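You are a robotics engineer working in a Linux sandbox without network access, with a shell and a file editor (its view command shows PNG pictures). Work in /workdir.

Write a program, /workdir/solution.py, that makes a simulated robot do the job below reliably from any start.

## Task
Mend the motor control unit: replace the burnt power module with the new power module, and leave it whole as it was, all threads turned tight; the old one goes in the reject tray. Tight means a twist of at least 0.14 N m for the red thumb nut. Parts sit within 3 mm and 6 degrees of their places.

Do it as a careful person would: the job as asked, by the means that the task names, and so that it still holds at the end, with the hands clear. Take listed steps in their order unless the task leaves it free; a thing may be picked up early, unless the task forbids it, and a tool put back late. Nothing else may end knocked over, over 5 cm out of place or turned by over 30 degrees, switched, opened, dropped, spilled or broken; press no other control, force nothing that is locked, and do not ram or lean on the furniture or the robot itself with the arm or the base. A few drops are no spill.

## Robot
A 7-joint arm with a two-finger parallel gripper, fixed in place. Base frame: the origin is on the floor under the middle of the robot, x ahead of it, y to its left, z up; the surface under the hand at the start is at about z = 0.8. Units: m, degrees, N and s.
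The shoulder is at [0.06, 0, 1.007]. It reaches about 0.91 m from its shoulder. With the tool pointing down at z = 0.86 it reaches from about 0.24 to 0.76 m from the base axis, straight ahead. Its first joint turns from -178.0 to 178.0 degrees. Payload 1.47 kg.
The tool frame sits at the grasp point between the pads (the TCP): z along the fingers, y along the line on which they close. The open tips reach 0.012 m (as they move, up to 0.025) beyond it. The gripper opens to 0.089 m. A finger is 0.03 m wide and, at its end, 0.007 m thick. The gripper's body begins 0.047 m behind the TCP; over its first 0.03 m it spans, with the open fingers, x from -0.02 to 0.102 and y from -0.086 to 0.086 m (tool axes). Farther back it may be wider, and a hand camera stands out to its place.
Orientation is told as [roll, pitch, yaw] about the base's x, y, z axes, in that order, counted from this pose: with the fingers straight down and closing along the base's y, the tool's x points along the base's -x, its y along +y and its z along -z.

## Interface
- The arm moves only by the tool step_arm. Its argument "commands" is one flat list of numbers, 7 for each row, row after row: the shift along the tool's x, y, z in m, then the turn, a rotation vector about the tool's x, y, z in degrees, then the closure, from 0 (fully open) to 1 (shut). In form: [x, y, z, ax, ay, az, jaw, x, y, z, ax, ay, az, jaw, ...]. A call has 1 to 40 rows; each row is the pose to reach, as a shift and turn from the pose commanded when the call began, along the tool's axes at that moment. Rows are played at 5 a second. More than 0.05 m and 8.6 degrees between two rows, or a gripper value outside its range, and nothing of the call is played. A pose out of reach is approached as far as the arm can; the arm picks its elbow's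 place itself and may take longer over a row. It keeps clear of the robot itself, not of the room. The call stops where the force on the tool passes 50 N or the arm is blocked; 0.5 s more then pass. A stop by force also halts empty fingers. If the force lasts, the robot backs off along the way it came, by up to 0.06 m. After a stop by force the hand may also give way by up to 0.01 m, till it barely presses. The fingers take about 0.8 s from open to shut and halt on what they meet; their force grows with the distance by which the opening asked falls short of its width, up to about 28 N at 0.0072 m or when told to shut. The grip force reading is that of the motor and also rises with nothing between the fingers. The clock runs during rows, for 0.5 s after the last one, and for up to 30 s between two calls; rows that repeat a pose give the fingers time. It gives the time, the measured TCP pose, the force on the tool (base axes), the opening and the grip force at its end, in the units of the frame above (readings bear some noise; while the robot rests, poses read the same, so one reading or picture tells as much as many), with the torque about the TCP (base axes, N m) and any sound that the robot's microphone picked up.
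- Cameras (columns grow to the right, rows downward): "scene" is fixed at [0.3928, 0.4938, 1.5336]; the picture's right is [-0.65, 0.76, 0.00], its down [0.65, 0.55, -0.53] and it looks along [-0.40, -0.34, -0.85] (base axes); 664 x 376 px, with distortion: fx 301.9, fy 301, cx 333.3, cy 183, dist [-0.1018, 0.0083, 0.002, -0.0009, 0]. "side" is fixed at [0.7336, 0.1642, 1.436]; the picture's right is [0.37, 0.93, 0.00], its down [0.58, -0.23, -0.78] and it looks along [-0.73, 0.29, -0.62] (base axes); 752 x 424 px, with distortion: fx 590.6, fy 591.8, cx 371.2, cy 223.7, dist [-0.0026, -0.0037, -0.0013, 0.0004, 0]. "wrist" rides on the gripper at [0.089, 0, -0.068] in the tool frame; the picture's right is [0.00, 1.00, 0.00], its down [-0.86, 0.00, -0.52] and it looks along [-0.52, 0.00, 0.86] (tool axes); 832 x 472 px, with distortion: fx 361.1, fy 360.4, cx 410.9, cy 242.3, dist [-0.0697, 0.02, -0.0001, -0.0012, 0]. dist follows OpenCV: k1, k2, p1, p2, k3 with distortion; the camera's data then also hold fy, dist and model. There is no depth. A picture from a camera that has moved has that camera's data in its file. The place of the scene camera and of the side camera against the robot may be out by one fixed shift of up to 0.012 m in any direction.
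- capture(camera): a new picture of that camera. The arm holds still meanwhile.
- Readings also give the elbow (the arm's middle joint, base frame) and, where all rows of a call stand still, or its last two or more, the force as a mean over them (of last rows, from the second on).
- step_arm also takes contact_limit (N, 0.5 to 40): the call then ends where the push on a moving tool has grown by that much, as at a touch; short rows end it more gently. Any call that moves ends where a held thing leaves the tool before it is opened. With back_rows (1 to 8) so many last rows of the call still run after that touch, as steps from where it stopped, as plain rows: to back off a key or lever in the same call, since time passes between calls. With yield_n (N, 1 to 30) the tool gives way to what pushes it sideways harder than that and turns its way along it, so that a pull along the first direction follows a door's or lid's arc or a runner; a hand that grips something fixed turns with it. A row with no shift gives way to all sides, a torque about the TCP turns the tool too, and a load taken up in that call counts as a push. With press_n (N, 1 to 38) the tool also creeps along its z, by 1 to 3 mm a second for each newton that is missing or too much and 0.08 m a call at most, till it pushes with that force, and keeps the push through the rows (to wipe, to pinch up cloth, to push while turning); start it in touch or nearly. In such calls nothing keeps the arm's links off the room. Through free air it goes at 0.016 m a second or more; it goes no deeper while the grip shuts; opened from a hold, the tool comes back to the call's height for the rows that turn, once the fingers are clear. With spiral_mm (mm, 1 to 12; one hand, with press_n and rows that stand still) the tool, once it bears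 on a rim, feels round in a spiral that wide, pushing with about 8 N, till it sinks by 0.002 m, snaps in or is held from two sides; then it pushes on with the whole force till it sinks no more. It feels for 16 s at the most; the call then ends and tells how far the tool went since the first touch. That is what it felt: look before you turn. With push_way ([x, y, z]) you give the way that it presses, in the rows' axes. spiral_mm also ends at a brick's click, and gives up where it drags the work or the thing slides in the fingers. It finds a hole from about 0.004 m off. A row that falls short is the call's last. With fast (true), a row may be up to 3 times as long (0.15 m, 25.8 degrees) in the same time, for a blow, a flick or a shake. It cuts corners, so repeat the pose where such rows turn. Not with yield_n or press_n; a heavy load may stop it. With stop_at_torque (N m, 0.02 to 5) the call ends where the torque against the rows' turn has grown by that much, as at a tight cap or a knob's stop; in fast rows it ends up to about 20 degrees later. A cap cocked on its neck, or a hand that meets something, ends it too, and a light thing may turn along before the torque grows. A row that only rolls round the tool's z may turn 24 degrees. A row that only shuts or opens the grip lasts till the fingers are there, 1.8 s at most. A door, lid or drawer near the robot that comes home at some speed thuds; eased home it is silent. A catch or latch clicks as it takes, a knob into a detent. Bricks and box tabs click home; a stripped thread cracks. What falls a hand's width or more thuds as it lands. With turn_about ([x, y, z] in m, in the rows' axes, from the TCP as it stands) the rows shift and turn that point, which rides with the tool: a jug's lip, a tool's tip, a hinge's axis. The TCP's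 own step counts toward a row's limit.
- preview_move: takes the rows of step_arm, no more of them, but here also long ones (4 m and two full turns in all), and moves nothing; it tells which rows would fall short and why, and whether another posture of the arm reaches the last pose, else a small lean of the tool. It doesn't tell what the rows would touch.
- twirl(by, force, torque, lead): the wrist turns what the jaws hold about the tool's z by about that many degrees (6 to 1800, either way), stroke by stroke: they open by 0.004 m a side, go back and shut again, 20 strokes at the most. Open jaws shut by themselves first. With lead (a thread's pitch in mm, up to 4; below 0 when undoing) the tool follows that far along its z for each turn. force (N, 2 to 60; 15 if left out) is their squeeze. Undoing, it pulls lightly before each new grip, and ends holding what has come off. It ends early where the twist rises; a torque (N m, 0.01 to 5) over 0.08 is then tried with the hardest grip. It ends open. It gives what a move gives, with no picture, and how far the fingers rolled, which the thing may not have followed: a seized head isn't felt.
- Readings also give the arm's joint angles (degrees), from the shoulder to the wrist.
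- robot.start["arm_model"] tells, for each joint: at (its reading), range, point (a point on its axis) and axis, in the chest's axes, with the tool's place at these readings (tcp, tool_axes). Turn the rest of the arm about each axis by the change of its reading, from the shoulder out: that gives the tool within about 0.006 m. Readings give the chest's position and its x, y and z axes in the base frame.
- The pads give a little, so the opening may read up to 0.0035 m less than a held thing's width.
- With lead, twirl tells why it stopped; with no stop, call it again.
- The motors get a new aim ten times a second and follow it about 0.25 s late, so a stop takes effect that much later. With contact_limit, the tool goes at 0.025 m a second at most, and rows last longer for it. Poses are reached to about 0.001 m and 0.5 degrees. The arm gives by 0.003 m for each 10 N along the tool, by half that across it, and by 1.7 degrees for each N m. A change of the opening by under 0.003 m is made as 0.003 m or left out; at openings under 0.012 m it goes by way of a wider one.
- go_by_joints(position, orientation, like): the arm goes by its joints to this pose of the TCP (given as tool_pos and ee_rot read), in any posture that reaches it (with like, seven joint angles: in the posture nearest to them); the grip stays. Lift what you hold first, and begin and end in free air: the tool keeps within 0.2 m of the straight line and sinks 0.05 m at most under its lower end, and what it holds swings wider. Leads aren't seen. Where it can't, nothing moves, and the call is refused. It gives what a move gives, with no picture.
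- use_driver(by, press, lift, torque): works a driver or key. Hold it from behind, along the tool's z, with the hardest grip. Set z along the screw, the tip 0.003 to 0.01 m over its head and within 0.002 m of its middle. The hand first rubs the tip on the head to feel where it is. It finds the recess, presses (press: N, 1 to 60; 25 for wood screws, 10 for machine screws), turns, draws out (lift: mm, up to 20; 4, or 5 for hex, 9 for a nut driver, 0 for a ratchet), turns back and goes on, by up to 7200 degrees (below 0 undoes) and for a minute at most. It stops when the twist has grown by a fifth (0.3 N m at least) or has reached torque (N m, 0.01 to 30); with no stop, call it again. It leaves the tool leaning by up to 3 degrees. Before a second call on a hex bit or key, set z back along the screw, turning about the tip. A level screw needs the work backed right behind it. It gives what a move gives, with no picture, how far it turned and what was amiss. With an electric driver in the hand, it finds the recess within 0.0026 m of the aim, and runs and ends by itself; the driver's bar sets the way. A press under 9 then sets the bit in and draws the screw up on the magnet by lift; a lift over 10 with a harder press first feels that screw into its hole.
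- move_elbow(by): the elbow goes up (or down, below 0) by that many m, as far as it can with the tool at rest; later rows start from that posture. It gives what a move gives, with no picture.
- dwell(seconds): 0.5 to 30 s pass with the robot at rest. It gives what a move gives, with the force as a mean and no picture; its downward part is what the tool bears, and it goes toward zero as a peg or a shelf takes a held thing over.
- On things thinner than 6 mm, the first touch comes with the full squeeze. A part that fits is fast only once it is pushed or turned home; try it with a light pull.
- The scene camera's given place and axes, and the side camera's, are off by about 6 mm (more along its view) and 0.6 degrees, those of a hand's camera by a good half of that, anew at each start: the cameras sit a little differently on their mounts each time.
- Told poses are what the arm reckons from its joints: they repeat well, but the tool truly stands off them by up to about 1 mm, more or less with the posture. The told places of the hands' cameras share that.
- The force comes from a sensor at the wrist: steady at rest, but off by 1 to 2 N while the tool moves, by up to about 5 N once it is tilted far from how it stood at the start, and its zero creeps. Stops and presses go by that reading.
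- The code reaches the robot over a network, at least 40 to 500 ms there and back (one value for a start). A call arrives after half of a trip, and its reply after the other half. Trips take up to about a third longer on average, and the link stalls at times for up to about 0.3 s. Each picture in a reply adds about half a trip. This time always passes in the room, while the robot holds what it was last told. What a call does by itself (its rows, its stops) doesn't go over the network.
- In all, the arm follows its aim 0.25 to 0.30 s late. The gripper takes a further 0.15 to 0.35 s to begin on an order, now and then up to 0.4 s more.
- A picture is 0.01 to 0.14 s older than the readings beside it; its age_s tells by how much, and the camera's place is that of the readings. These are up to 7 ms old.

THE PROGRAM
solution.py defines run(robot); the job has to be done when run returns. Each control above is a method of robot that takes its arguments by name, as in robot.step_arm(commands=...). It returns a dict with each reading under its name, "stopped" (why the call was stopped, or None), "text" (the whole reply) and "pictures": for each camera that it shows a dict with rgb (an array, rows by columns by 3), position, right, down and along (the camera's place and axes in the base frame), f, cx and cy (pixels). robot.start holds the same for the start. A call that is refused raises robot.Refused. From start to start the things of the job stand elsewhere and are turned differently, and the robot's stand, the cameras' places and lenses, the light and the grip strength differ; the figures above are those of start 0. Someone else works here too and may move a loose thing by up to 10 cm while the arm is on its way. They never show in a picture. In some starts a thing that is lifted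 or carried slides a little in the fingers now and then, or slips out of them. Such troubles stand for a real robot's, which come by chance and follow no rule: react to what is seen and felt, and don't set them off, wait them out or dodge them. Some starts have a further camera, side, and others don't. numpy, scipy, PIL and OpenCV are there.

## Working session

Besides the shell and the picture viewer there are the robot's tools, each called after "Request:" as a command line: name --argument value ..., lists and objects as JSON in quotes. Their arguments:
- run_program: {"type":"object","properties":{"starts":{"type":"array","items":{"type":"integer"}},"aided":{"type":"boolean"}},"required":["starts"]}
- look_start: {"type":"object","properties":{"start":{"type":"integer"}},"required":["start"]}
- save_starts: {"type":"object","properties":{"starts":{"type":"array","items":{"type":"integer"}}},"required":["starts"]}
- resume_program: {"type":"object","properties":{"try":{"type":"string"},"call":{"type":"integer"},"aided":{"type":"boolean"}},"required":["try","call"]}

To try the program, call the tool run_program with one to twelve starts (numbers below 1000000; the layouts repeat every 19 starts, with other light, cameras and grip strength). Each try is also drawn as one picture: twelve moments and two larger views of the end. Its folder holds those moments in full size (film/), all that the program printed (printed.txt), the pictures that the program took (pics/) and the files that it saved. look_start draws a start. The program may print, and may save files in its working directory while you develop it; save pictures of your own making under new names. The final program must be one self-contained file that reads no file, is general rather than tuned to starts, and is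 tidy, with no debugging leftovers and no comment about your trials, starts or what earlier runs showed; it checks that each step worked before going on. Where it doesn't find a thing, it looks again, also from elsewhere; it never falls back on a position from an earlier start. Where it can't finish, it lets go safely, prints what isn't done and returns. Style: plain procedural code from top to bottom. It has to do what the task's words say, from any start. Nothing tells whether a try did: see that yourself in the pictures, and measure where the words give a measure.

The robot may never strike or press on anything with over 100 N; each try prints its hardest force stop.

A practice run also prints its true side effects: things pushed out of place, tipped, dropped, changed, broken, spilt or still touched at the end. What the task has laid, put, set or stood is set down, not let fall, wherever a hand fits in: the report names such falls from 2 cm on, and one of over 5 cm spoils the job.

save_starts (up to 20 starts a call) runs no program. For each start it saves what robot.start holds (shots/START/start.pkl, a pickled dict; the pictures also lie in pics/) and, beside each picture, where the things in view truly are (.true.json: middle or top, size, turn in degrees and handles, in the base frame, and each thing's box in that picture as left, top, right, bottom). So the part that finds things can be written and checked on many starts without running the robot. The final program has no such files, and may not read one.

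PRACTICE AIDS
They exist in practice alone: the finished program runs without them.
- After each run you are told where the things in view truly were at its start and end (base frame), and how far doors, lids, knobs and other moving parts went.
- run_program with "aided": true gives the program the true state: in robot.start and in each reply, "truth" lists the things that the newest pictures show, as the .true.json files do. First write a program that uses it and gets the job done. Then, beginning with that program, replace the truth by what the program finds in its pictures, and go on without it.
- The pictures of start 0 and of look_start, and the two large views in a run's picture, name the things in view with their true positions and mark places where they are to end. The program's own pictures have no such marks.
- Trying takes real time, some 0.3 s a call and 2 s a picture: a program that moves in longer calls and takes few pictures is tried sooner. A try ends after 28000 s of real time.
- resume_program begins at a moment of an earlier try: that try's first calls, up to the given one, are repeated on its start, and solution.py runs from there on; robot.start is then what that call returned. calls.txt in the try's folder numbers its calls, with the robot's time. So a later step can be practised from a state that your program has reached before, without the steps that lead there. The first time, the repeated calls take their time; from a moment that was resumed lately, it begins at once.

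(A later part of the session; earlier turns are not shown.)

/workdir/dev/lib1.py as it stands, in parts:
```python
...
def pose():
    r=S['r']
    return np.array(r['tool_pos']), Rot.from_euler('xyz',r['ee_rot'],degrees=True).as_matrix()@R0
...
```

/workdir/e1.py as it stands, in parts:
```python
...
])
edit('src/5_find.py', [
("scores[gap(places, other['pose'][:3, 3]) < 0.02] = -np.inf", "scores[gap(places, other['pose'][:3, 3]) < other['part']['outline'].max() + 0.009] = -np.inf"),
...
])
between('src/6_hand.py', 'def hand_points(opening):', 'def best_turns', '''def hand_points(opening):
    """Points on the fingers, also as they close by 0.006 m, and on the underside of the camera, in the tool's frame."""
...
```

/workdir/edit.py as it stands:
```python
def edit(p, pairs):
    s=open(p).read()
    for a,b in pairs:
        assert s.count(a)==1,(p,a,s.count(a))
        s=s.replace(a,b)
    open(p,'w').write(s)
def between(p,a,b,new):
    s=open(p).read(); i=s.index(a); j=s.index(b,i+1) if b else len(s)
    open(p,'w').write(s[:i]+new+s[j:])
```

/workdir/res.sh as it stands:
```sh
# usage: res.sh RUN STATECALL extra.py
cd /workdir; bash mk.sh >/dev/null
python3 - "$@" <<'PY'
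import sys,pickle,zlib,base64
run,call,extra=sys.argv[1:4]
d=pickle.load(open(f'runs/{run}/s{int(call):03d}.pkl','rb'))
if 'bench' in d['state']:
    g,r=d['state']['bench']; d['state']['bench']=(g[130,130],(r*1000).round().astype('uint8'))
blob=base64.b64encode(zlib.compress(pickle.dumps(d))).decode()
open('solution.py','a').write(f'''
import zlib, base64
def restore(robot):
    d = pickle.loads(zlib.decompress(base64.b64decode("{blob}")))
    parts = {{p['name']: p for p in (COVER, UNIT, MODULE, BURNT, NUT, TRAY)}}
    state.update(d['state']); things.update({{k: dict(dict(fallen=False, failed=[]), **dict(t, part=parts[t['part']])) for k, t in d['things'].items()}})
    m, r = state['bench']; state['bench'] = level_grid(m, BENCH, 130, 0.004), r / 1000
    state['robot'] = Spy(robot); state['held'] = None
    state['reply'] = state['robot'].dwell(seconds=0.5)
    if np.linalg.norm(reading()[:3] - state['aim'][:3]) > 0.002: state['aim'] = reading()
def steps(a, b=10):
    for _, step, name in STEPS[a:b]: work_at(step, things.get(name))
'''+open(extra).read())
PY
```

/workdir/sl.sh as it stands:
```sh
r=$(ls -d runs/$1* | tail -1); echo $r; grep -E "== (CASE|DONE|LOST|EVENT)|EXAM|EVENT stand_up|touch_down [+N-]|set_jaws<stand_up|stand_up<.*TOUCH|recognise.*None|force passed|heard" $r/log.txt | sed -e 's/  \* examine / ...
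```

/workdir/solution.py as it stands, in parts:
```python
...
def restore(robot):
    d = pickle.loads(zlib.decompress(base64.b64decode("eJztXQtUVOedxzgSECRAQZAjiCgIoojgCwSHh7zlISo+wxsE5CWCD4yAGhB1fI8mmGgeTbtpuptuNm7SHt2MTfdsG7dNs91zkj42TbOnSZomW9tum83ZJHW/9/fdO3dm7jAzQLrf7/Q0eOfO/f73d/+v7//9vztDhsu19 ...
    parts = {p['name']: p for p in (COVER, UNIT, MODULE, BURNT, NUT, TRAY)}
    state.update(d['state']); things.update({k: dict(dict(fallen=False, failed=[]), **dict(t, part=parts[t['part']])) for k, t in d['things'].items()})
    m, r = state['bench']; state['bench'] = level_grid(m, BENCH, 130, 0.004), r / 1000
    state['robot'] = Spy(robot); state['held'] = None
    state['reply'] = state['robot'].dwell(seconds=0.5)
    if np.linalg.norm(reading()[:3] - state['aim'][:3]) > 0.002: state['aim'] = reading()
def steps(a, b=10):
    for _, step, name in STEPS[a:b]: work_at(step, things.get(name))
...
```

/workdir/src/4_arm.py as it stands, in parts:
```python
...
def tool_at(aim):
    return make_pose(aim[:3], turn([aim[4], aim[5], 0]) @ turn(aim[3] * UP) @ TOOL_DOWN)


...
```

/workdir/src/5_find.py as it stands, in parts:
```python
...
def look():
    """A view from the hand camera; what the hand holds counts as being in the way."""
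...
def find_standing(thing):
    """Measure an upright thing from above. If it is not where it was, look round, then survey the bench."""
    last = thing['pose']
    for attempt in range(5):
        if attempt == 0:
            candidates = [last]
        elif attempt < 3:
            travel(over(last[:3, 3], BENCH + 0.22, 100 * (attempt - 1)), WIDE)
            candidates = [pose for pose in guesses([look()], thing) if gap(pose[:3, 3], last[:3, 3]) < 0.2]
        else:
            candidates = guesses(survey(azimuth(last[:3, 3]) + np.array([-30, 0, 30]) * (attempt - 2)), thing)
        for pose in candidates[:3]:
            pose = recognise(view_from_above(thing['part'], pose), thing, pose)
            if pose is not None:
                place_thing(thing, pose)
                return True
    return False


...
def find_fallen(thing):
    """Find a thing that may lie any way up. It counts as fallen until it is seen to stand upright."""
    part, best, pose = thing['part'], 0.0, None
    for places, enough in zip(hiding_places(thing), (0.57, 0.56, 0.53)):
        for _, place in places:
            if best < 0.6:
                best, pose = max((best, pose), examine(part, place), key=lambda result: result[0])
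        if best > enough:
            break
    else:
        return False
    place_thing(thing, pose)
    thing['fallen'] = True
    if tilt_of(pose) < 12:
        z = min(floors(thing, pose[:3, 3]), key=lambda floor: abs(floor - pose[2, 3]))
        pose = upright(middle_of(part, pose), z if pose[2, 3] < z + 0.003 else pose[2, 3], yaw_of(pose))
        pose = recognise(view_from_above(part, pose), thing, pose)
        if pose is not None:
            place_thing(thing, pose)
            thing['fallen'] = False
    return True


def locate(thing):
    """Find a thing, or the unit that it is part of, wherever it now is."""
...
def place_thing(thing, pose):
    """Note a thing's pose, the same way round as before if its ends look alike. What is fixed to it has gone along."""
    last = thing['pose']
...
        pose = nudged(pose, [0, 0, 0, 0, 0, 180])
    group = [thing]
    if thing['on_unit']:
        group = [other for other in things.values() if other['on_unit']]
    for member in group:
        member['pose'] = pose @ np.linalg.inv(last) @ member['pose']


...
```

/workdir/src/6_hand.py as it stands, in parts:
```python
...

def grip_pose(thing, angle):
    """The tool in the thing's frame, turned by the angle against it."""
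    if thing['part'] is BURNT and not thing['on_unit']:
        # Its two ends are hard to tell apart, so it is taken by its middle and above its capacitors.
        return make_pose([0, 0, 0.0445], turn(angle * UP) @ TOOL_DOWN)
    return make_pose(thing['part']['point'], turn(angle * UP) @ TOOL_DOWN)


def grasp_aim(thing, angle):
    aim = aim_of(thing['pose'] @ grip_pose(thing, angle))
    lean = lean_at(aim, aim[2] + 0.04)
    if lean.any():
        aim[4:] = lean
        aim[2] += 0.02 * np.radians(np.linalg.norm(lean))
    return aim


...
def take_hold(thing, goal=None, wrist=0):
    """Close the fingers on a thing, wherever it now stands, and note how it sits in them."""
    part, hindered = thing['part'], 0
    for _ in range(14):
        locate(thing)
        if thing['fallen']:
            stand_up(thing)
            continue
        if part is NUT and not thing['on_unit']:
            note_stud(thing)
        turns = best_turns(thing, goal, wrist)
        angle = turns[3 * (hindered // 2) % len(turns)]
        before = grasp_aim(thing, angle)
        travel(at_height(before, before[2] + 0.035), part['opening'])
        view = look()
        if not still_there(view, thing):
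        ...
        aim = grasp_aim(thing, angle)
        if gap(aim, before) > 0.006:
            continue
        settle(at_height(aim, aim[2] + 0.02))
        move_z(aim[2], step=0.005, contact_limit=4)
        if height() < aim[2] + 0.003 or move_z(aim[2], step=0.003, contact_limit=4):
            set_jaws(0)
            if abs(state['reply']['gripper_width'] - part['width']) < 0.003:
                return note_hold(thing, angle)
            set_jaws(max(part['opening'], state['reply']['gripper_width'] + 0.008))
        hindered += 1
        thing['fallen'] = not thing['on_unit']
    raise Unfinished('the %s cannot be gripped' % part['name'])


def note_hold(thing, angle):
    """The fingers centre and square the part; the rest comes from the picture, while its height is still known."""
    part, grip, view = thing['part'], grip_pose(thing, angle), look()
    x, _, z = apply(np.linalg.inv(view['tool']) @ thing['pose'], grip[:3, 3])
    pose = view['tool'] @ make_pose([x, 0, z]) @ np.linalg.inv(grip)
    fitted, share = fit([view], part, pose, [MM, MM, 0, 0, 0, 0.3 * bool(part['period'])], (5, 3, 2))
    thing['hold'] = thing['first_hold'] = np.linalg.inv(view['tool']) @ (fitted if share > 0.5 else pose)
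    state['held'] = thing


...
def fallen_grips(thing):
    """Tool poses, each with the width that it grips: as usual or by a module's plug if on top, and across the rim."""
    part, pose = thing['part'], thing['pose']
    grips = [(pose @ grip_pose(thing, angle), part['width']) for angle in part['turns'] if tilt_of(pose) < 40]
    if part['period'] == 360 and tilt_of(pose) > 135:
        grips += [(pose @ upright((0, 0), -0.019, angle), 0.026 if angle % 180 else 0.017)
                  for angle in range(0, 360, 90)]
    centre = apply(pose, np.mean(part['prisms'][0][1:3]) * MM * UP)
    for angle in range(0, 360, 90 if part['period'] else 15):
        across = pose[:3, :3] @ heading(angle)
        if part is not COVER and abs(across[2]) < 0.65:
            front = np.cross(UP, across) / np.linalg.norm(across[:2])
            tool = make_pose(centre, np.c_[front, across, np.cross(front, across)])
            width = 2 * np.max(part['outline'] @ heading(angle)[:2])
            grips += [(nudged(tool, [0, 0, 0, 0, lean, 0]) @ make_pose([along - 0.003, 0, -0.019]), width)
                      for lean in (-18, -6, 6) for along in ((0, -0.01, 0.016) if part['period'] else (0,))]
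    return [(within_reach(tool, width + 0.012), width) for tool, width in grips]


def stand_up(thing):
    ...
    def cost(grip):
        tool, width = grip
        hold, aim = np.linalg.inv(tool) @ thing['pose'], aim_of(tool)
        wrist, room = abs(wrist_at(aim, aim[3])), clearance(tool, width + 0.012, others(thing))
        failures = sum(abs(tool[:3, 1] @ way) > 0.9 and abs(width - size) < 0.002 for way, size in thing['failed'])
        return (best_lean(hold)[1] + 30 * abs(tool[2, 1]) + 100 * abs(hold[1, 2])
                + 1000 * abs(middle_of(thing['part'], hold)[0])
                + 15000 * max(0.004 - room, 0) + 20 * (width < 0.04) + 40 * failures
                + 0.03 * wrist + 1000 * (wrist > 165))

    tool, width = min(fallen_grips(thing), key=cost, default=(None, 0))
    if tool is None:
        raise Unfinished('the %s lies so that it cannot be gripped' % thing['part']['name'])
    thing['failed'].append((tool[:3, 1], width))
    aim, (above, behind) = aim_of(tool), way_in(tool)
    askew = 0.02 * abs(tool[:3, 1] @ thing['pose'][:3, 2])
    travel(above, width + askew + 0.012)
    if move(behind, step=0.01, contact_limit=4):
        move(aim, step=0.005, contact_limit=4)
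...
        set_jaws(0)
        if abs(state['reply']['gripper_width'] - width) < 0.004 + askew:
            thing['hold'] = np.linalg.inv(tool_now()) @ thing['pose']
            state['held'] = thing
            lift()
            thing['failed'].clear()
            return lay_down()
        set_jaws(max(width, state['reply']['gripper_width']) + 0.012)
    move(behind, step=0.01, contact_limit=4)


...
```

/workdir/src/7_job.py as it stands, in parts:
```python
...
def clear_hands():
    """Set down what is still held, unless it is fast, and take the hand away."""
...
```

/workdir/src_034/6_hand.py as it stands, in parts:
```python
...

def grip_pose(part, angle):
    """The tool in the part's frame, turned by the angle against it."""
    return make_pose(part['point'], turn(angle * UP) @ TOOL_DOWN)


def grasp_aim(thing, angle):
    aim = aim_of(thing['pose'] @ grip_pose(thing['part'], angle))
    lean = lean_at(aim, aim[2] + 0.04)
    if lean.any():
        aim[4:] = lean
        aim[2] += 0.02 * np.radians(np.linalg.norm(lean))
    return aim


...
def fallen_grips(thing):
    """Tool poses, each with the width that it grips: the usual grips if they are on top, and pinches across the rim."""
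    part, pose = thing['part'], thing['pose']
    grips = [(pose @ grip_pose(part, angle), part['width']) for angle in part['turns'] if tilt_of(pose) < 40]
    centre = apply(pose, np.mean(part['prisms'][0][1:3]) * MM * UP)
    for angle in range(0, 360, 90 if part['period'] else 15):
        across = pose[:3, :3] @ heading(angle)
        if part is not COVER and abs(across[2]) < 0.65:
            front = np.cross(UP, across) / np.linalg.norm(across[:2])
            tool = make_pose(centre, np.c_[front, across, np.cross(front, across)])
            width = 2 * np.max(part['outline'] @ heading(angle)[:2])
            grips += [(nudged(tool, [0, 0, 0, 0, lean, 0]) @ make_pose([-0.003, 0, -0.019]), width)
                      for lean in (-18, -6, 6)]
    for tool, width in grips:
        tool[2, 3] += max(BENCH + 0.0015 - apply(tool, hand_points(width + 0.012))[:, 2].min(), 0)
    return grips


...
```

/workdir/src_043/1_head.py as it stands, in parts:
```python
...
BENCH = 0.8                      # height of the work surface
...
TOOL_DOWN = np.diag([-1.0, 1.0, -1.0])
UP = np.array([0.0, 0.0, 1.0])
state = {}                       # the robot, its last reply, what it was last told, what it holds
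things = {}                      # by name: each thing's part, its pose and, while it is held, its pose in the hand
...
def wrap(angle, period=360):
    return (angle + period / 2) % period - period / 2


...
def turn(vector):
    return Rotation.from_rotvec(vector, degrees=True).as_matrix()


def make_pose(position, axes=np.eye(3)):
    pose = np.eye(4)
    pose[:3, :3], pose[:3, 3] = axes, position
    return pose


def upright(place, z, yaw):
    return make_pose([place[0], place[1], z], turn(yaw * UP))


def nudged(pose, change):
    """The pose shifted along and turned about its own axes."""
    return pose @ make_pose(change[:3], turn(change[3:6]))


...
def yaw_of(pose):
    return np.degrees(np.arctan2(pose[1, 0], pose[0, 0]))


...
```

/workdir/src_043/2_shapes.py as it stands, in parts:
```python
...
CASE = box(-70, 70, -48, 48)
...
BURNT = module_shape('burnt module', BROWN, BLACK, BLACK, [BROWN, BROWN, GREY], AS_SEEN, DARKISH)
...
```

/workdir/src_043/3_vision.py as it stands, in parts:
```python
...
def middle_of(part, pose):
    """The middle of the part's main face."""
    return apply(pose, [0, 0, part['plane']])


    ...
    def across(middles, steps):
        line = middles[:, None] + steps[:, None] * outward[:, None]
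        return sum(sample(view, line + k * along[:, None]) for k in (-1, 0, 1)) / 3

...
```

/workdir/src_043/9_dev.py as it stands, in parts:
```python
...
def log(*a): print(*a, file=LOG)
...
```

View /workdir/v/a.jpg

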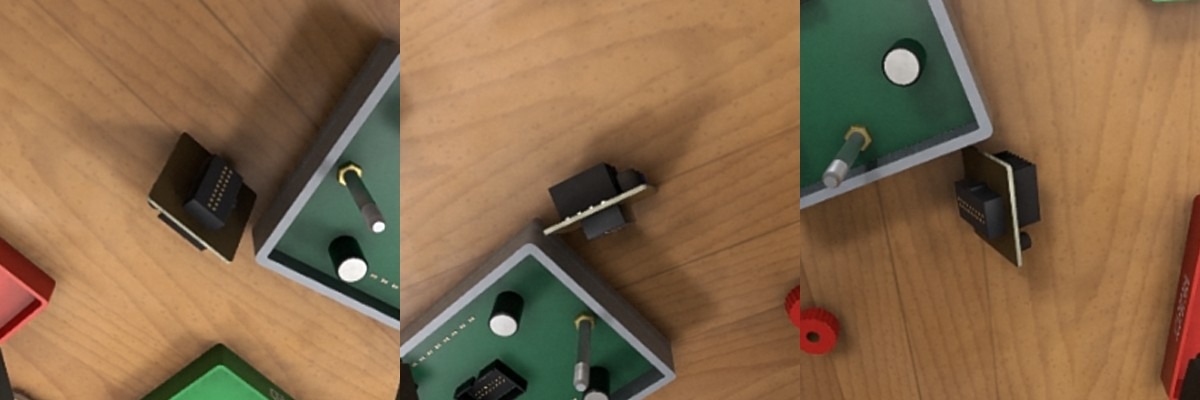

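```bash
cd /workdir && python3 - <<'E'
from edit import *
between('src/6_hand.py', 'def grip_pose(thing, angle):', 'def grasp_aim', '''def grip_pose(part, angle):
    """The tool in the part's frame, turned by the angle against it."""
    return make_pose(part['point'], turn(angle * UP) @ TOOL_DOWN)


''')
edit('src/6_hand.py', [
("thing['pose'] @ grip_pose(thing, angle))", "thing['pose'] @ grip_pose(thing['part'], angle))"),
("thing['part'], grip_pose(thing, angle), look()", "thing['part'], grip_pose(thing['part'], angle), look()"),
("pose @ grip_pose(thing, angle), part['width'])", "pose @ grip_pose(part, angle), part['width'])"),
('''        locate(thing)
        if thing['fallen']:
''','''        locate(thing)
        thing['fallen'] |= len(thing['failed']) > 1
        if thing['fallen']:
'''),
('''                return note_hold(thing, angle)
''','''                thing['failed'].clear()
                return note_hold(thing, angle)
'''),
('''        hindered += 1
        thing['fallen'] = not thing['on_unit']
''','''        hindered += 1
        if not thing['on_unit']:
            thing['fallen'] = True
            thing['failed'].append((tool_at(aim), part['width']))
'''),
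('''            grips += [(nudged(tool, [0, 0, 0, 0, lean, 0]) @ make_pose([along - 0.003, 0, -0.019]), width)
                      for lean in (-18, -6, 6) for along in ((0, -0.01, 0.016) if part['period'] else (0,))]
''','''            slope = np.hypot(*pose[:2, 2]) * (1 - abs(across[2]))
            shifts = [(0, 0), (-0.01, 0), (0.016, 0), (0, 0.016 * slope)] if part['period'] else [(0, 0)]
            grips += [(nudged(tool, [0, 0, -up, 0, lean, 0]) @ make_pose([along - 0.003, 0, -0.019]), width)
                      for lean in (-18, -6, 6) for along, up in shifts]
'''),
('''        failures = sum(abs(tool[:3, 1] @ way) > 0.9 and abs(width - size) < 0.002 for way, size in thing['failed'])
''','''        failures = sum(1 + (np.linalg.norm(tool[:3, 3] - old[:3, 3]) < 0.005) for old, size in thing['failed']
                       if abs(tool[:3, 1] @ old[:3, 1]) > 0.9 and abs(width - size) < 0.002)
'''),
("                + 1000 * abs(middle_of(thing['part'], hold)[0])\n", "                + 1000 * np.linalg.norm(middle_of(thing['part'], hold) - 0.019 * UP)\n"),
("thing['failed'].append((tool[:3, 1], width))", "thing['failed'].append((tool, width))"),
])
edit('src/5_find.py', [
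('''    place_thing(thing, pose)
    thing['fallen'] = True
''','''    thing['fallen'] = True
    place_thing(thing, pose)
'''),
('''            place_thing(thing, pose)
            thing['fallen'] = False
''','''            thing['fallen'] = False
            place_thing(thing, pose)
'''),
('''    if (thing['part']['period'] == 180 or thing['part'] is BURNT) and abs(wrap(yaw_of(pose) - yaw_of(last))) > 90:
''','''    ends_alike = thing['part']['period'] == 180 or thing['part'] is BURNT and not thing['fallen']
    if ends_alike and abs(wrap(yaw_of(pose) - yaw_of(last))) > 90:
''')])
E
sed -n '/^def stand_up/,/^def lay_down/p' src/6_hand.py
cat > x/s5.py <<'E'
def run(robot):
    restore(robot)
    thing = things['burnt module']
    thing.update(pose=upright([0.334, 0.612], BENCH, 0), fallen=True, failed=[])
    things['tray']['pose'] = upright([0.402, 0.732], BENCH, -3)
    state['opening'] = state['reply']['gripper_width']
    steps(5, 6)
    log('== CASE again')
    thing['fallen'] = True
    steps(5, 6)
    clear_hands()
E
bash res.sh 026_start30 183 x/s5.py; grep -n "" runs/045_start30/calls.txt | sed -n '1,2p;540,546p'
```

```text
def stand_up(thing):
    """Turn a fallen thing toward upright, by a grip that has room and is unlike those that have failed."""
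    def cost(grip):
        tool, width = grip
        hold, aim = np.linalg.inv(tool) @ thing['pose'], aim_of(tool)
        wrist, room = abs(wrist_at(aim, aim[3])), clearance(tool, width + 0.012, others(thing))
        failures = sum(1 + (np.linalg.norm(tool[:3, 3] - old[:3, 3]) < 0.005) for old, size in thing['failed']
                       if abs(tool[:3, 1] @ old[:3, 1]) > 0.9 and abs(width - size) < 0.002)
        return (best_lean(hold)[1] + 30 * abs(tool[2, 1]) + 100 * abs(hold[1, 2])
                + 1000 * np.linalg.norm(middle_of(thing['part'], hold) - 0.019 * UP)
                + 15000 * max(0.004 - room, 0) + 20 * (width < 0.04) + 40 * failures
                + 0.03 * wrist + 1000 * (wrist > 165))

    tool, width = min(fallen_grips(thing), key=cost, default=(None, 0))
    if tool is None:
        raise Unfinished('the %s lies so that it cannot be gripped' % thing['part']['name'])
    thing['failed'].append((tool, width))
    aim, (above, behind) = aim_of(tool), way_in(tool)
    askew = 0.02 * abs(tool[:3, 1] @ thing['pose'][:3, 2])
    travel(above, width + askew + 0.012)
    if move(behind, step=0.01, contact_limit=4):
        move(aim, step=0.005, contact_limit=4)
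    if np.linalg.norm(tool_now()[:3, 3] - aim[:3]) < 0.006 + askew:
        set_jaws(0)
        if abs(state['reply']['gripper_width'] - width) < 0.004 + askew:
            thing['hold'] = np.linalg.inv(tool_now()) @ thing['pose']
            state['held'] = thing
            lift()
            thing['failed'].clear()
            return lay_down()
        set_jaws(max(width, state['reply']['gripper_width']) + 0.012)
    move(behind, step=0.01, contact_limit=4)


def lay_down():
1:1 4.1 s step_arm
2:2 4.2 s capture
540:540 1656.0 s step_arm
541:541 1656.1 s capture
542:542 1660.0 s step_arm
543:543 1660.0 s capture
544:544 1691.5 s step_arm
545:545 1691.6 s capture
546:546 1693.5 s step_arm
```

Request:
resume_program --try "045_start30" --call 542 --aided true

```text
start 30: the program ran to its end; ended at 2489 s after 305 calls; force stops 0; side effects: none; picture: runs/046_start30/film.png
truly, at the start (base frame, m): motor control unit middle [0.25, 0.547, 0.83], turned 17.0 degrees; control unit cover middle [0.25, 0.547, 0.847], turned 17.0 degrees; power module middle [0.298, 0.411, 0.812], turned 174.0 degrees; red thumb nut middle [0.198, 0.531, 0.858], turned 17.0 degrees; red thumb nut middle [0.303, 0.563, 0.858], turned 17.0 degrees; reject tray top [0.368, 0.705, 0.802], turned -6.0 degrees; tested parts tray middle [0.21, 0.705, 0.808], turned 0.0 degrees
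truly, at the end (base frame, m): motor control unit middle [0.25, 0.546, 0.83], turned 17.0 degrees; control unit cover middle [0.05, 0.548, 0.821], turned 36.0 degrees; power module middle [0.298, 0.411, 0.812], turned 174.0 degrees; red thumb nut middle [0.152, 0.431, 0.806], turned 19.0 degrees; red thumb nut middle [0.4, 0.519, 0.806], turned 12.0 degrees; burnt power module middle [0.398, 0.717, 0.816], turned 150.0 degrees; reject tray top [0.402, 0.732, 0.802], turned -3.0 degrees; reject tray middle [0.402, 0.732, 0.808], turned -3.0 degrees; soldering iron middle [0.439, 0.873, 0.838], turned 3.0 degrees; iron cord middle [0.528, 0.801, 0.808]; flux pen middle [0.271, 0.775, 0.806], turned -90.0 degrees; iron stand middle [0.44, 0.883, 0.824], turned 0.0 degrees; load switch board middle [0.27, 0.864, 0.808], turned 0.0 degrees; soldering tile middle [0.27, 0.86, 0.803], turned 0.0 degrees; tested parts tray middle [0.21, 0.705, 0.808], turned 0.0 degrees; brass wool pot middle [0.365, 0.95, 0.813], turned 0.0 degrees
truly, parts that move: parts scale tare button slides from 0 (shut) to 2 (open) mm: -0 at the start, -0 to -0 on the way, -0 at the end
```

```bash
cd /workdir; bash sl.sh 046 | cut -c1-110 | grep -v "EXAM burnt module sc0.[0-3]" | head -50; grep "set_jaws<take_hold" runs/046*/log.txt | cut -c1-140
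```

```text
runs/046_start30
EXAM burnt module sc0.63 (334.3 601.2 821.0) y-86.4 t119.1 ERR(-0.1 -0.1 0.0) y1 tt118
[13] set_jaws<stand_up 1708.2 (333.6 606.4 850.4) w 0.0421 j7 -15.3
  * touch_down +0.2
  * stand_up EVENT stand_up True
EXAM burnt module sc0.69 (456.7 475.0 798.0) y142.6 t2.1 ERR(0.4 -0.3 -1.8) y2 tt0
  * touch_down None
  * touch_down +0.2
== EVENT again reject_burnt_module
EXAM burnt module sc0.70 (458.1 474.7 798.0) y140.9 t1.5 ERR(0.1 -0.6 -1.8) y-0 tt0
  * recognise burnt module sc0.91 [0.32] None
[67] set_jaws<stand_up 1859.5 (456.2 473.8 828.7) w 0.0421 j7 83.9
  * touch_down -2.4
  * stand_up EVENT stand_up True
EXAM burnt module sc0.72 (464.6 465.5 798.0) y-42.0 t3.7 ERR(-1.1 -0.8 -1.8) y-1 tt0
  * touch_down None
  * touch_down +0.3
== EVENT again reject_burnt_module
EXAM burnt module sc0.72 (458.3 475.4 799.6) y-41.7 t1.4 ERR(-0.5 0.2 -0.2) y-1 tt0
  * recognise burnt module sc0.91 [0.37] None
[121] set_jaws<stand_up 2004.4 (459.3 474.0 828.0) w 0.0421 j7 -71.8
  * touch_down -0.4
  * stand_up EVENT stand_up True
EXAM burnt module sc0.72 (465.1 466.1 799.6) y-41.6 t2.2 ERR(-0.8 -0.5 -0.2) y0 tt0
  * touch_down None
  * touch_down +0.3
== EVENT again reject_burnt_module
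EXAM burnt module sc0.72 (458.6 475.6 799.6) y-41.4 t0.5 ERR(-0.5 -0.4 -0.2) y-0 tt0
  * recognise burnt module sc0.92 [0.32] None
[177] set_jaws<stand_up 2145.5 (458.9 474.2 827.7) w 0.0421 j7 -72.2
  * touch_down -0.6
  * stand_up EVENT stand_up True
EXAM burnt module sc0.72 (465.1 467.1 798.0) y-41.9 t2.3 ERR(0.5 0.3 -1.8) y0 tt0
  * touch_down None
  * touch_down +0.4
== EVENT again reject_burnt_module
EXAM burnt module sc0.72 (458.2 475.3 799.6) y-39.6 t0.9 ERR(-1.0 0.3 -0.2) y1 tt0
  * recognise burnt module sc0.91 [0.35] None
[230] set_jaws<stand_up 2289.1 (456.8 474.7 828.2) w 0.0421 j7 83.7
  * touch_down -0.5
  * stand_up EVENT stand_up True
EXAM burnt module sc0.70 (465.3 467.3 799.6) y139.0 t1.1 ERR(-0.6 0.1 -0.2) y-0 tt0
  * touch_down -5.8
== CASE again
EXAM burnt module sc0.86 (402.0 733.4 800.4) y154.2 t1.8 ERR(0.2 0.0 -1.4) y0 tt0
  * touch_down +1.6
[38] set_jaws<take_hold 1777.2 (452.8 472.0 837.1) r 0.0 0.3 -128.9 F -0.5 -0.1 0.5 Tz -0.01 w 0.0221 g 27.6 j7 7.1
[93] set_jaws<take_hold 1928.5 (469.6 471.5 836.4) r 0.2 -0.1 -131.5 F -0.4 0.0 0.2 Tz -0.02 w 0.0221 g 27.7 j7 7.4
[148] set_jaws<take_hold 2069.1 (470.7 471.7 836.7) r 0.3 0.3 -131.7 F 0.0 -0.1 0.0 Tz -0.02 w 0.0221 g 27.7 j7 7.0
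[202] set_jaws<take_hold 2208.3 (469.3 471.8 836.3) r 0.3 0.1 -131.8 F -0.1 -0.2 0.4 Tz -0.01 w 0.0221 g 28.6 j7 6.9
[255] set_jaws<take_hold 2356.4 (462.4 463.1 836.9) r 0.1 0.1 -131.2 F -0.2 -0.1 0.5 Tz -0.01 w 0.0221 g 27.9 j7 5.9
[290] set_jaws<take_hold 2468.9 (399.7 727.6 844.9) r -0.1 25.0 -116.2 F 0.1 0.0 0.4 Tz -0.01 w 0.0221 g 27.9 j7 6.9
```

```bash
cd /workdir && sed -n '/^\[40\]/,/^\[46\]/p;/^\[258\]/,/^\[266\]/p' runs/046_start30/log.txt | grep -v PIC | cut -c1-160; grep -h -A1 "touch_down<reject" runs/04[34]*/log.txt | grep -B1 "\* touch_down" | grep -v "^--" | paste - - | awk '{print $4,$5,$8,$9,$NF}'
```

```text
[40] lift<reject_burnt_module 1778.9 (453.5 472.3 848.2) r 0.0 0.3 -128.9 F -0.7 -0.4 0.0 Tz -0.02 w 0.0221 j7 6.8
[41] lift<reject_burnt_module 1780.8 (452.9 472.0 915.6) r 0.0 0.0 -128.8 F -0.5 0.3 -0.1 Tz -0.02 w 0.0221 j7 5.7
[42] travel<carry_over 1783.0 (393.0 711.8 915.2) r 0.5 26.0 -114.1 F -0.4 0.1 -0.1 Tz -0.04 w 0.0221 j7 8.6
  * recognise reject tray sc0.51 [0.97] (401.4 731.2 800.0) y-2.8 t0.0 ERR(-0.6 -0.8 -0.0) y0 tt0
[44] touch_down<reject_burnt_module 1786.4 (393.6 711.5 853.6) r 0.5 26.0 -114.1 F 0.0 0.1 0.4 Tz -0.01 w 0.0221 j7 9.9
[45] touch_down<reject_burnt_module 1789.5 (393.0 712.2 836.1) r 0.5 26.0 -114.1 F -0.2 -0.5 1.0 Tz -0.03 w 0.0221 j7 10.3 stopped in row 11: TOUCH
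[46] touch_down<reject_burnt_module 1790.6 (393.4 712.1 836.1) r 0.4 26.2 -114.1 F -1.0 -0.4 3.1 Tz 0.0 w 0.0221 j7 10.2
[258] lift<reject_burnt_module 2360.0 (462.0 463.7 916.3) r 0.1 0.1 -131.2 F -0.2 -0.3 -0.1 Tz -0.02 w 0.0221 j7 5.0
[259] travel<carry_over 2362.4 (391.5 712.3 915.1) r 0.3 26.0 -115.5 F -0.1 -0.4 -0.3 Tz -0.02 w 0.0221 j7 8.4
  * recognise reject tray sc0.51 [0.95] (401.7 731.7 800.0) y-2.8 t0.0 ERR(-0.3 -0.3 -0.0) y0 tt0
[261] touch_down<reject_burnt_module 2365.8 (392.4 712.7 853.4) r 0.3 26.0 -115.5 F 0.3 -0.1 -0.3 Tz 0.0 w 0.0221 j7 9.6
[262] touch_down<reject_burnt_module 2368.8 (392.3 712.7 836.1) r 0.3 26.0 -115.5 F 0.1 0.0 0.9 Tz -0.02 w 0.0221 j7 9.9 stopped in row 11: TOUCH
[263] touch_down<reject_burnt_module 2370.1 (392.4 712.7 836.1) r 0.3 26.0 -115.5 F 0.1 0.0 0.9 Tz -0.02 w 0.0221 j7 9.9 stopped in row 2: TOUCH
  * touch_down -5.8
[264] set_jaws<let_go 2371.3 (392.3 712.7 836.0) r 0.3 26.0 -115.5 F 0.0 0.1 0.0 Tz -0.02 w 0.0359 j7 9.8
[265] let_go<release 2372.6 (392.4 712.8 856.1) r 0.3 26.0 -115.5 F 0.0 0.0 -0.4 Tz -0.01 w 0.0359 j7 9.5
[266] rise<travel 2373.6 (392.1 712.0 904.9) r 0.2 26.0 -115.5 F 0.1 -0.1 -0.3 Tz -0.01 w 0.0359 j7 8.5
(416.1 582.3 -0.1 0.0 -1.3
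(361.9 701.2 10.7 15.6 -2.9
(395.4 563.2 0.2 -0.1 -0.8
(254.5 638.1 0.0 -0.1 -0.4
(347.7 535.2 0.2 0.0 -0.4
(405.8 528.3 0.0 -0.1 -0.4
(345.0 536.6 -0.1 0.1 -0.3
(269.3 488.6 0.1 -0.1 -0.2
(368.3 538.6 0.2 0.1 -0.5
(443.4 618.2 -9.2 3.3 -1.2
(303.0 620.1 0.0 0.1 -0.6
(243.1 608.4 0.1 0.1 -0.3
(524.6 514.7 0.6 0.8 -0.7
(322.6 520.4 0.0 -0.1 -0.7
```

```bash
cd /workdir && ls && cat mk.sh && wc -l src/*.py && grep -n "def aim_for" -A45 src/*.py
```

```text
c21.pkl
colstat.py
dev
e1.py
edit.py
ev.py
lg.sh
mk.sh
mont.py
pics
res.sh
runs
shots
show.py
sl.sh
solution.py
src
src_018
src_026
src_028
src_034
src_043
start0
summ.py
t.py
t10.py
t11.py
t12.py
t13.py
t14.py
t15.py
t16.py
t17.py
t18.py
t19.py
t2.py
t20.py
t21.py
t22.py
t23.py
t24.py
t3.py
t4.py
t5.py
t6.py
t7.py
t8.py
t9.py
tv.py
v
x
zoom.py
cd /workdir; cat src/[1-8]_*.py > solution.py; [ "$1" = final ] || cat src/9_dev.py >> solution.py; python3 -c "import ast;ast.parse(open('solution.py').read())"; python3 -m pyflakes solution.py 2>/dev/null; wc -l solution.py
   84 src/1_head.py
  108 src/2_shapes.py
  311 src/3_vision.py
  187 src/4_arm.py
  270 src/5_find.py
  291 src/6_hand.py
  390 src/7_job.py
   82 src/9_dev.py
 1723 total
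src/6_hand.py:140:def aim_for(goal):
src/6_hand.py-141-    """The aim that brings the held thing to a pose, as level as the arm's reach allows."""
src/6_hand.py-142-    thing = state['held']
src/6_hand.py-143-    aim = aim_of(goal @ np.linalg.inv(thing['hold']))
src/6_hand.py-144-    lean = lean_at(aim, carry_height())
src/6_hand.py-145-    if lean.any():
src/6_hand.py-146-        aim[4:] = lean
src/6_hand.py-147-        aim[:3] += goal[:3, 3] - (tool_at(aim) @ thing['hold'])[:3, 3]
src/6_hand.py-148-        aim[2] += 0.7 * thing['part']['radius'] * np.radians(np.linalg.norm(lean))
src/6_hand.py-149-    return aim
src/6_hand.py-150-
src/6_hand.py-151-
src/6_hand.py-152-def carry_over(place, yaw=None):
src/6_hand.py-153-    """Carry the held thing over a place, by default not turning the last joint. Gives the aim to put it there."""
src/6_hand.py-154-    if yaw is None:
src/6_hand.py-155-        yaw = yaw_of(tool_at(over(place, CLEAR)) @ state['held']['hold'])
src/6_hand.py-156-    aim = aim_for(upright(place, place[2], yaw))
src/6_hand.py-157-    travel(at_height(aim, carry_height()))
src/6_hand.py-158-    return aim
src/6_hand.py-159-
src/6_hand.py-160-
src/6_hand.py-161-def let_go(thing):
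src/6_hand.py-162-    state['held'] = None
src/6_hand.py-163-    set_jaws(state['reply']['gripper_width'] + 0.012 if thing['fallen'] else thing['part']['opening'])
src/6_hand.py-164-    move_z(state['aim'][2] + 0.02, step=0.007)
src/6_hand.py-165-
src/6_hand.py-166-
src/6_hand.py-167-def release(z):
src/6_hand.py-168-    """Let go of the held thing, which now stands at height z."""
src/6_hand.py-169-    thing = state['held']
src/6_hand.py-170-    pose = tool_now() @ thing['hold']
src/6_hand.py-171-    thing['pose'] = upright(pose[:3, 3], z, yaw_of(pose))
src/6_hand.py-172-    let_go(thing)
src/6_hand.py-173-
src/6_hand.py-174-
src/6_hand.py-175-def put_aside(yaw=None):
src/6_hand.py-176-    """Set the held thing down on a bare place close by."""
src/6_hand.py-177-    thing = state['held']
src/6_hand.py-178-    for _ in range(4):
src/6_hand.py-179-        spot = free_spot(thing)
src/6_hand.py-180-        aim = carry_over(spot, yaw)
src/6_hand.py-181-        z = touch_down(aim[2])
src/6_hand.py-182-        if z is not None and z < aim[2] + 0.011:
src/6_hand.py-183-            return release(BENCH)
src/6_hand.py-184-        forget_spot(spot, thing['part']['radius'])
src/6_hand.py-185-    raise Unfinished('the %s cannot be set down' % thing['part']['name'])
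```

```bash
cd /workdir && cat src/7_job.py
```

```text
# ---------------------------------------------------------------- the steps of the job
# Each step tells whether it has worked. If not, it leaves the hand empty and is begun again.

def add_thing(name, part, pose, on_unit=False):
    things[name] = dict(part=part, pose=pose, on_unit=on_unit, fallen=False, failed=[])
    return things[name]


def calibrate_on_cover(pose):
    """Measure the cover from four sides, and with it the hand camera's mount. Gives the cover's pose or None."""
    views, poses = [], []
    for z, wrist in ((0.18, 0), (0.1, 0), (0.1, -90), (0.1, 90)):
        travel(over(pose[:3, 3], BENCH + z, wrist), WIDE)
        views.append(look())
        rough = [match(views[-1], COVER, pose[:3, 3], pose[2, 3] + error, 0.025, [yaw_of(pose)] if poses else None)[1]
                 for error in (0, -0.008, 0.008)]
        pose, share = max((refine(views[-1:], COVER, start, [0.004, 0.004, 0.006, 0.5, 0.5, 2]) for start in rough),
                          key=lambda result: result[1])
        if share < 0.7:
            return None
        poses.append(pose)
    correction, pose, miss = calibrate(views, poses)
    if miss > 1:
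        return None
    state['correction'] = correction
    return pose


def find_everything(_):
    things.clear()
    cover = add_thing('cover', COVER, None)
    views = [make_view(picture) for picture in state['robot'].start['pictures'].values()]
    seen = [match(view, COVER, place, place[2], 0.03) for view in views
            for place in patches(view, COVER, BENCH + 0.026) if 0.2 < gap(place, SHOULDER) < 0.8]
    middle = azimuth(max(seen, key=lambda guess: guess[0])[1][:3, 3] if seen else state['aim'])
    unit = add_thing('unit', UNIT, None)
    views, found = [], {}
    for spread in ([28, 0, -28], [-56, 56], [84, -84], [14, -14]):
        views += survey(np.clip(middle + np.array(spread), -150, 150))
        for name, part, z in (('cover', COVER, BENCH + 0.026), ('module', MODULE, BENCH), ('tray', TRAY, BENCH)):
            found[name] = guesses(views, dict(part=part), [z])
        if all(found.values()):
            break
    else:
        raise Unfinished('not to be seen: ' + ', '.join(name for name in found if not found[name]))
    cover['pose'] = calibrate_on_cover(found['cover'][0])
    if cover['pose'] is None:
        return False
    unit['pose'] = nudged(cover['pose'], [0, 0, -0.026, 0, 0, 0])
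    cover['on_unit'] = unit['on_unit'] = True
    for name, side in (('first nut', -1), ('second nut', 1)):
        add_thing(name, NUT, upright(hole(side), BENCH + 0.052, 0), True)['side'] = side
    add_thing('new module', MODULE, found['module'][0])
    add_thing('tray', TRAY, found['tray'][0])
    map_bench(views, unit['pose'][:3, 3])
    cover['spot'] = unit['pose'][:3, 3]
    cover['spot'] = free_spot(cover)
    return True


def regrip(wrist):
    """Open the fingers a little, turn them to an angle and shut them again. Tells whether they have the nut."""
    if play([(state['aim'], NUT['opening'])] + roll_rows(wrist, NUT['opening']), stop_at_torque=0.2):
        state['no_twist'] = state['reply']['wrist_torque'][2]
        set_jaws(0)
    return abs(state['reply']['gripper_width'] - NUT['width']) < 0.003


def screw(nut, wrist, **options):
    """Turn the gripped nut along its thread until the last joint is at an angle. Tells whether it went all the way."""
    z, seat = state['aim'][2], hole(nut['side'])[2]
    arrived = play(roll_rows(wrist, 0, PITCH if wrist < 0 or nut['pose'][2, 3] > seat else 0), **options)
    nut['pose'][2, 3] += state['aim'][2] - z
    return arrived


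def unscrew(nut):
    """Turn the nut stroke by stroke until a light pull takes it along."""
    state['held'] = None
    while nut['pose'][2, 3] < BENCH + STUD_TOP + 0.004:
        screw(nut, -STROKE)
        if comes_free():
            state['held'] = nut
            return True
        if not regrip(STROKE):
            break
    else:
        nut['pose'][2, 3] = hole(nut['side'])[2] + 0.002
    let_go(nut)
    return False


def take_off_nut(nut):
    take_hold(nut, wrist=STROKE if nut['on_unit'] else 0)
    if nut['on_unit'] and not unscrew(nut):
        return False
    lift()
    put_aside()
    return True


def take_off_cover(cover):
    first = cover['on_unit']
    take_hold(cover)
    if first and not comes_free():
        raise Unfinished('the cover does not lift')
    lift()
    put_aside()
    return True


def find_socket(unit):
    """With the cover off it shows which way round the unit stands."""
    view = view_from_above(UNIT, unit['pose'])
    yaw = yaw_of(unit['pose'])
    _, rough = match(view, UNIT, unit['pose'][:3, 3], BENCH, 0.01, [yaw, yaw + 180])
    pose, share = refine([view], UNIT, rough)
    if share < 0.7:
        locate(unit)
        return False
    unit['pose'], unit['cover_turn'] = pose, 180 * round(wrap(yaw_of(pose) - yaw) / 180)
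    add_thing('burnt module', BURNT, socket(), True)
    return True


def socket():
    return things['unit']['pose'] @ make_pose(SOCKET)


def unplug():
    """Pull in small steps until the held module has left its socket."""
    start, before = height(), push()
    for _ in range(20):
        move_z(state['aim'][2] + 0.0015, rest=1)
        if height() > start + 0.006 and push() > before - 2:
            return
        if height() > start + 0.012:
            break
    move_z(start, step=0.002)
    raise Unfinished('the burnt module does not come out')


def reject_burnt_module(burnt):
    tray = things['tray']
    locate(tray)
    take_hold(burnt)
    if gap(burnt['pose'][:3, 3], socket()[:3, 3]) < 0.004:
        unplug()
    lift()
    floor = apply(tray['pose'], [0, 0, 0.002])
    aim = carry_over(floor)
    if not still_there(look(), tray):
        put_aside()
        return False
    z = touch_down(aim[2])
    if z is None or z > aim[2] + 0.011:
        put_aside()
        return False
    release(floor[2])
    locate(burnt)
    x, y, _ = np.abs(apply(np.linalg.inv(tray['pose']), burnt['pose'][:3, 3]))
    return x < 0.035 and y < 0.02 and not burnt['fallen']


def plug_in_new_module(module):
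    unit = things['unit']
    locate(unit)
    take_hold(module, socket())
    leaned = np.linalg.norm(state['aim'][4:]) > 1.5
    lift()
    aim = aim_for(socket())
    if leaned or abs(wrist_at(aim, aim[3])) > 145:
        put_aside(yaw_of(socket()))
        return False
    travel(at_height(aim, carry_height()))
    view = look()
    if slide(view) > 0.002 or not still_there(view, unit):
        put_aside(yaw_of(socket()))
        return False
    aim = aim_for(socket())
    settle(at_height(aim, aim[2] + 0.013))
    z = touch_down(aim[2] + 0.002, force=2)
    snapped = False
    if z is not None and z < aim[2] + 0.01:
        snapped = press(25, yield_n=2) if z < aim[2] + 0.004 else press(25, 15, spiral_mm=4)
        if not snapped and height() < aim[2] + 0.004:
            snapped = press(38, yield_n=2)
        ease_off()
    if z is None or height() > aim[2] + 0.003 or not snapped and comes_free():
        lift()
        put_aside(yaw_of(socket()))
        return False
    release(socket()[2, 3])
    module['on_unit'] = True
    return True


def cover_seat():
    unit = things['unit']
    return nudged(unit['pose'], [0, 0, 0.026, 0, 0, unit['cover_turn']])


def put_on_cover(cover):
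    unit = things['unit']
    if cover['fallen']:
        locate(cover)
        if distance_to(unit, cover['pose'][:3, 3]) < 0.07:
            take_off_cover(cover)
    locate(unit)
    take_hold(cover, cover_seat())
    lift()
    aim = at_height(aim_for(cover_seat()), carry_height())
    sideways = heading(aim[3] + 90)
    travel(aim + [*0.14 * sideways * np.sign(sideways @ (state['aim'] - aim)[:3]), 0, 0, 0])
    if not still_there(look(), unit, 0.003):
        put_aside(yaw_of(cover_seat()))
        return False
    travel(at_height(aim_for(cover_seat()), carry_height()))
    if slide(look()) > 0.008:
        put_aside(yaw_of(cover_seat()))
        return False
    aim = aim_for(cover_seat())
    settle(at_height(aim, aim[2] + 0.014))
    z = touch_down(aim[2], force=2)
    if z is not None and aim[2] + 0.003 < height():
        press(6, 10)
    if z is not None and aim[2] + 0.003 < height():
        press(9, 15, spiral_mm=4)
    ease_off()
    if z is None or abs(height() - aim[2]) > 0.003:
        lift()
        put_aside(yaw_of(cover_seat()))
        return False
    release(cover_seat()[2, 3])
    locate(cover)
    cover['on_unit'] = np.linalg.norm(cover['pose'][:3, 3] - cover_seat()[:3, 3]) < 0.006 and not cover['fallen']
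    return cover['on_unit']


def measure_stud(nut):
    """The foot of the nut's stud, seen from two sides. None if the unit has moved or the nut has slid."""
    views = []
    for wrist in (30, -STROKE):
        travel(over(hole(nut['side']), BENCH + 0.111, wrist))
        views.append(look())
        if not still_there(views[-1], things['cover']):
            return None
    if slide(views[-1]) > 0.002:
        return None
    stud = upright(hole(nut['side']), BENCH + 0.052, 0)
    pose, share = fit(views, STUD, stud, standing(STUD, 0.0015), (4, 3, 2))
    return (pose if share > 0.6 and gap(pose[:3, 3], stud[:3, 3]) < 0.0025 else stud)[:3, 3]


def start_thread(nut, stud):
    """Set the nut on the stud's end and turn it about that, lightly pressed, until a pull shows that it has caught."""
    yaw = yaw_of(tool_at(over(stud, CLEAR, -STROKE)) @ nut['hold'])
    aim = aim_for(upright(stud, BENCH + STUD_TOP - 0.001, yaw))
    settle(at_height(aim, aim[2] + 0.006))
    z = touch_down(aim[2], below=0.004, step=0.001)
    if z is None or z > aim[2] + 0.004:
        return False
    start = state['aim']
    centre = apply(tool_at(start), nut['hold'][:3, 3])
    way = []
    for angle in np.linspace(0, -2 * STROKE, 33)[1:]:
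        place = centre + turn(angle * UP) @ (start[:3] - centre) + UP * (PITCH * angle / 360 - 0.0007)
        way.append((np.r_[place, start[3] + angle, 0, 0], 0))
    play(way, stop_at_torque=0.12)
    if comes_free():
        return False
    state['held'] = None
    nut.update(on_unit=True, pose=upright(stud, BENCH + STUD_TOP - 0.0015, 0))
    set_jaws(NUT['opening'])
    move(np.r_[stud[:2], nut['pose'][2, 3] + NUT['point'][2], state['aim'][3], 0, 0])
    return True


def twist():
    """The torque against tightening, counted from the reading with open fingers."""
    return state['reply']['wrist_torque'][2] - state['no_twist']


def feel_twist():
    """Turn the gripped nut on in small steps. Gives the twist that it has borne in at least three of them."""
    twists = []
    while len(twists) < 5 or len(twists) < 14 and np.median(twists[-5:]) < 1.25 * TIGHT:
        move(state['aim'] - [0, 0, 0, 4, 0, 0])
        twists.append(twist())
    return sorted(twists)[-3]


def tighten(nut):
    """Run the nut down to its seat and turn it tight. Gives the twist reached."""
    for _ in range(14):
        if not regrip(-STROKE):
            break
        arrived = screw(nut, STROKE, stop_at_torque=0.15)
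        if (not arrived or twist() > 0.5 * TIGHT) and regrip(0):
            reached = feel_twist()
            if reached > 1.1 * TIGHT:
                return reached
    return 0.0


def put_on_nut(nut):
    take_hold(nut, wrist=-STROKE if nut['on_unit'] else 0)
    if not nut['on_unit']:
        lift()
        stud = measure_stud(nut)
        if stud is None or not start_thread(nut, stud):
            put_aside()
            locate(things['cover'])
            return False
    state['held'] = None
    reached = tighten(nut)
    let_go(nut)
    if reached and nut['pose'][2, 3] > hole(nut['side'])[2] + 0.002:
        take_off_nut(nut)
        return False
    return reached > TIGHT


# ---------------------------------------------------------------- the job

STEPS = [('find the unit, the new module and the reject tray', find_everything, None),
         ('take off the first thumb nut', take_off_nut, 'first nut'),
         ('take off the second thumb nut', take_off_nut, 'second nut'),
         ('take off the cover', take_off_cover, 'cover'),
         ('find the socket', find_socket, 'unit'),
         ('put the burnt module in the reject tray', reject_burnt_module, 'burnt module'),
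         ('plug in the new module', plug_in_new_module, 'new module'),
         ('put the cover back', put_on_cover, 'cover'),
         ('screw on the first thumb nut', put_on_nut, 'first nut'),
         ('screw on the second thumb nut', put_on_nut, 'second nut')]


def note_slip():
    """The thing has fallen somewhere under the hand."""
    thing, state['held'] = state['held'], None
    pose = tool_now() @ thing['hold']
    thing['on_unit'] = False
    thing['pose'] = upright(pose[:3, 3], floors(thing, pose[:3, 3])[-1], yaw_of(pose))
    rise(carry_height())


def work_at(step, thing):
    for _ in range(7):
        try:
            if step(thing):
                return
        except Slipped:
            note_slip()
        except Stuck:
            let_go(state['held'])
        if thing and 'point' in thing['part'] and not thing['on_unit']:
            thing['fallen'] = True
    raise Unfinished('it did not work in several tries')


def clear_hands():
    """Set down what is still held, unless it is fast, and take the hand away."""
    try:
        if state['held'] and not state['held']['on_unit']:
            (lay_down if state['held']['fallen'] else put_aside)()
    except Unfinished:
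        touch_down(BENCH + state['held']['hold'][2, 3] + 0.07, below=0.075)
    except Slipped:
        pass
    state['held'] = None
    set_jaws(max(state['opening'], min(state['reply']['gripper_width'] + 0.014, WIDE)))
    rise(BENCH + 0.115, step=0.02)
    travel(over(state['aim'], BENCH + 0.22))


def run(robot):
    state.clear()
    state.update(robot=robot, reply=robot.start, held=None, opening=WIDE, correction=np.zeros(6))
    state.update(aim=reading(), mount=np.linalg.inv(tool_now()) @ camera_of(robot.start['pictures']['wrist']))
    for index, (_, step, name) in enumerate(STEPS):
        try:
            work_at(step, things.get(name))
        except (Unfinished, robot.Refused) as trouble:
            print('Stopped: %s. Not done: %s.' % (trouble, '; '.join(words for words, _, _ in STEPS[index:])))
            break
    else:
        print('The unit is mended and closed.')
    clear_hands()
```

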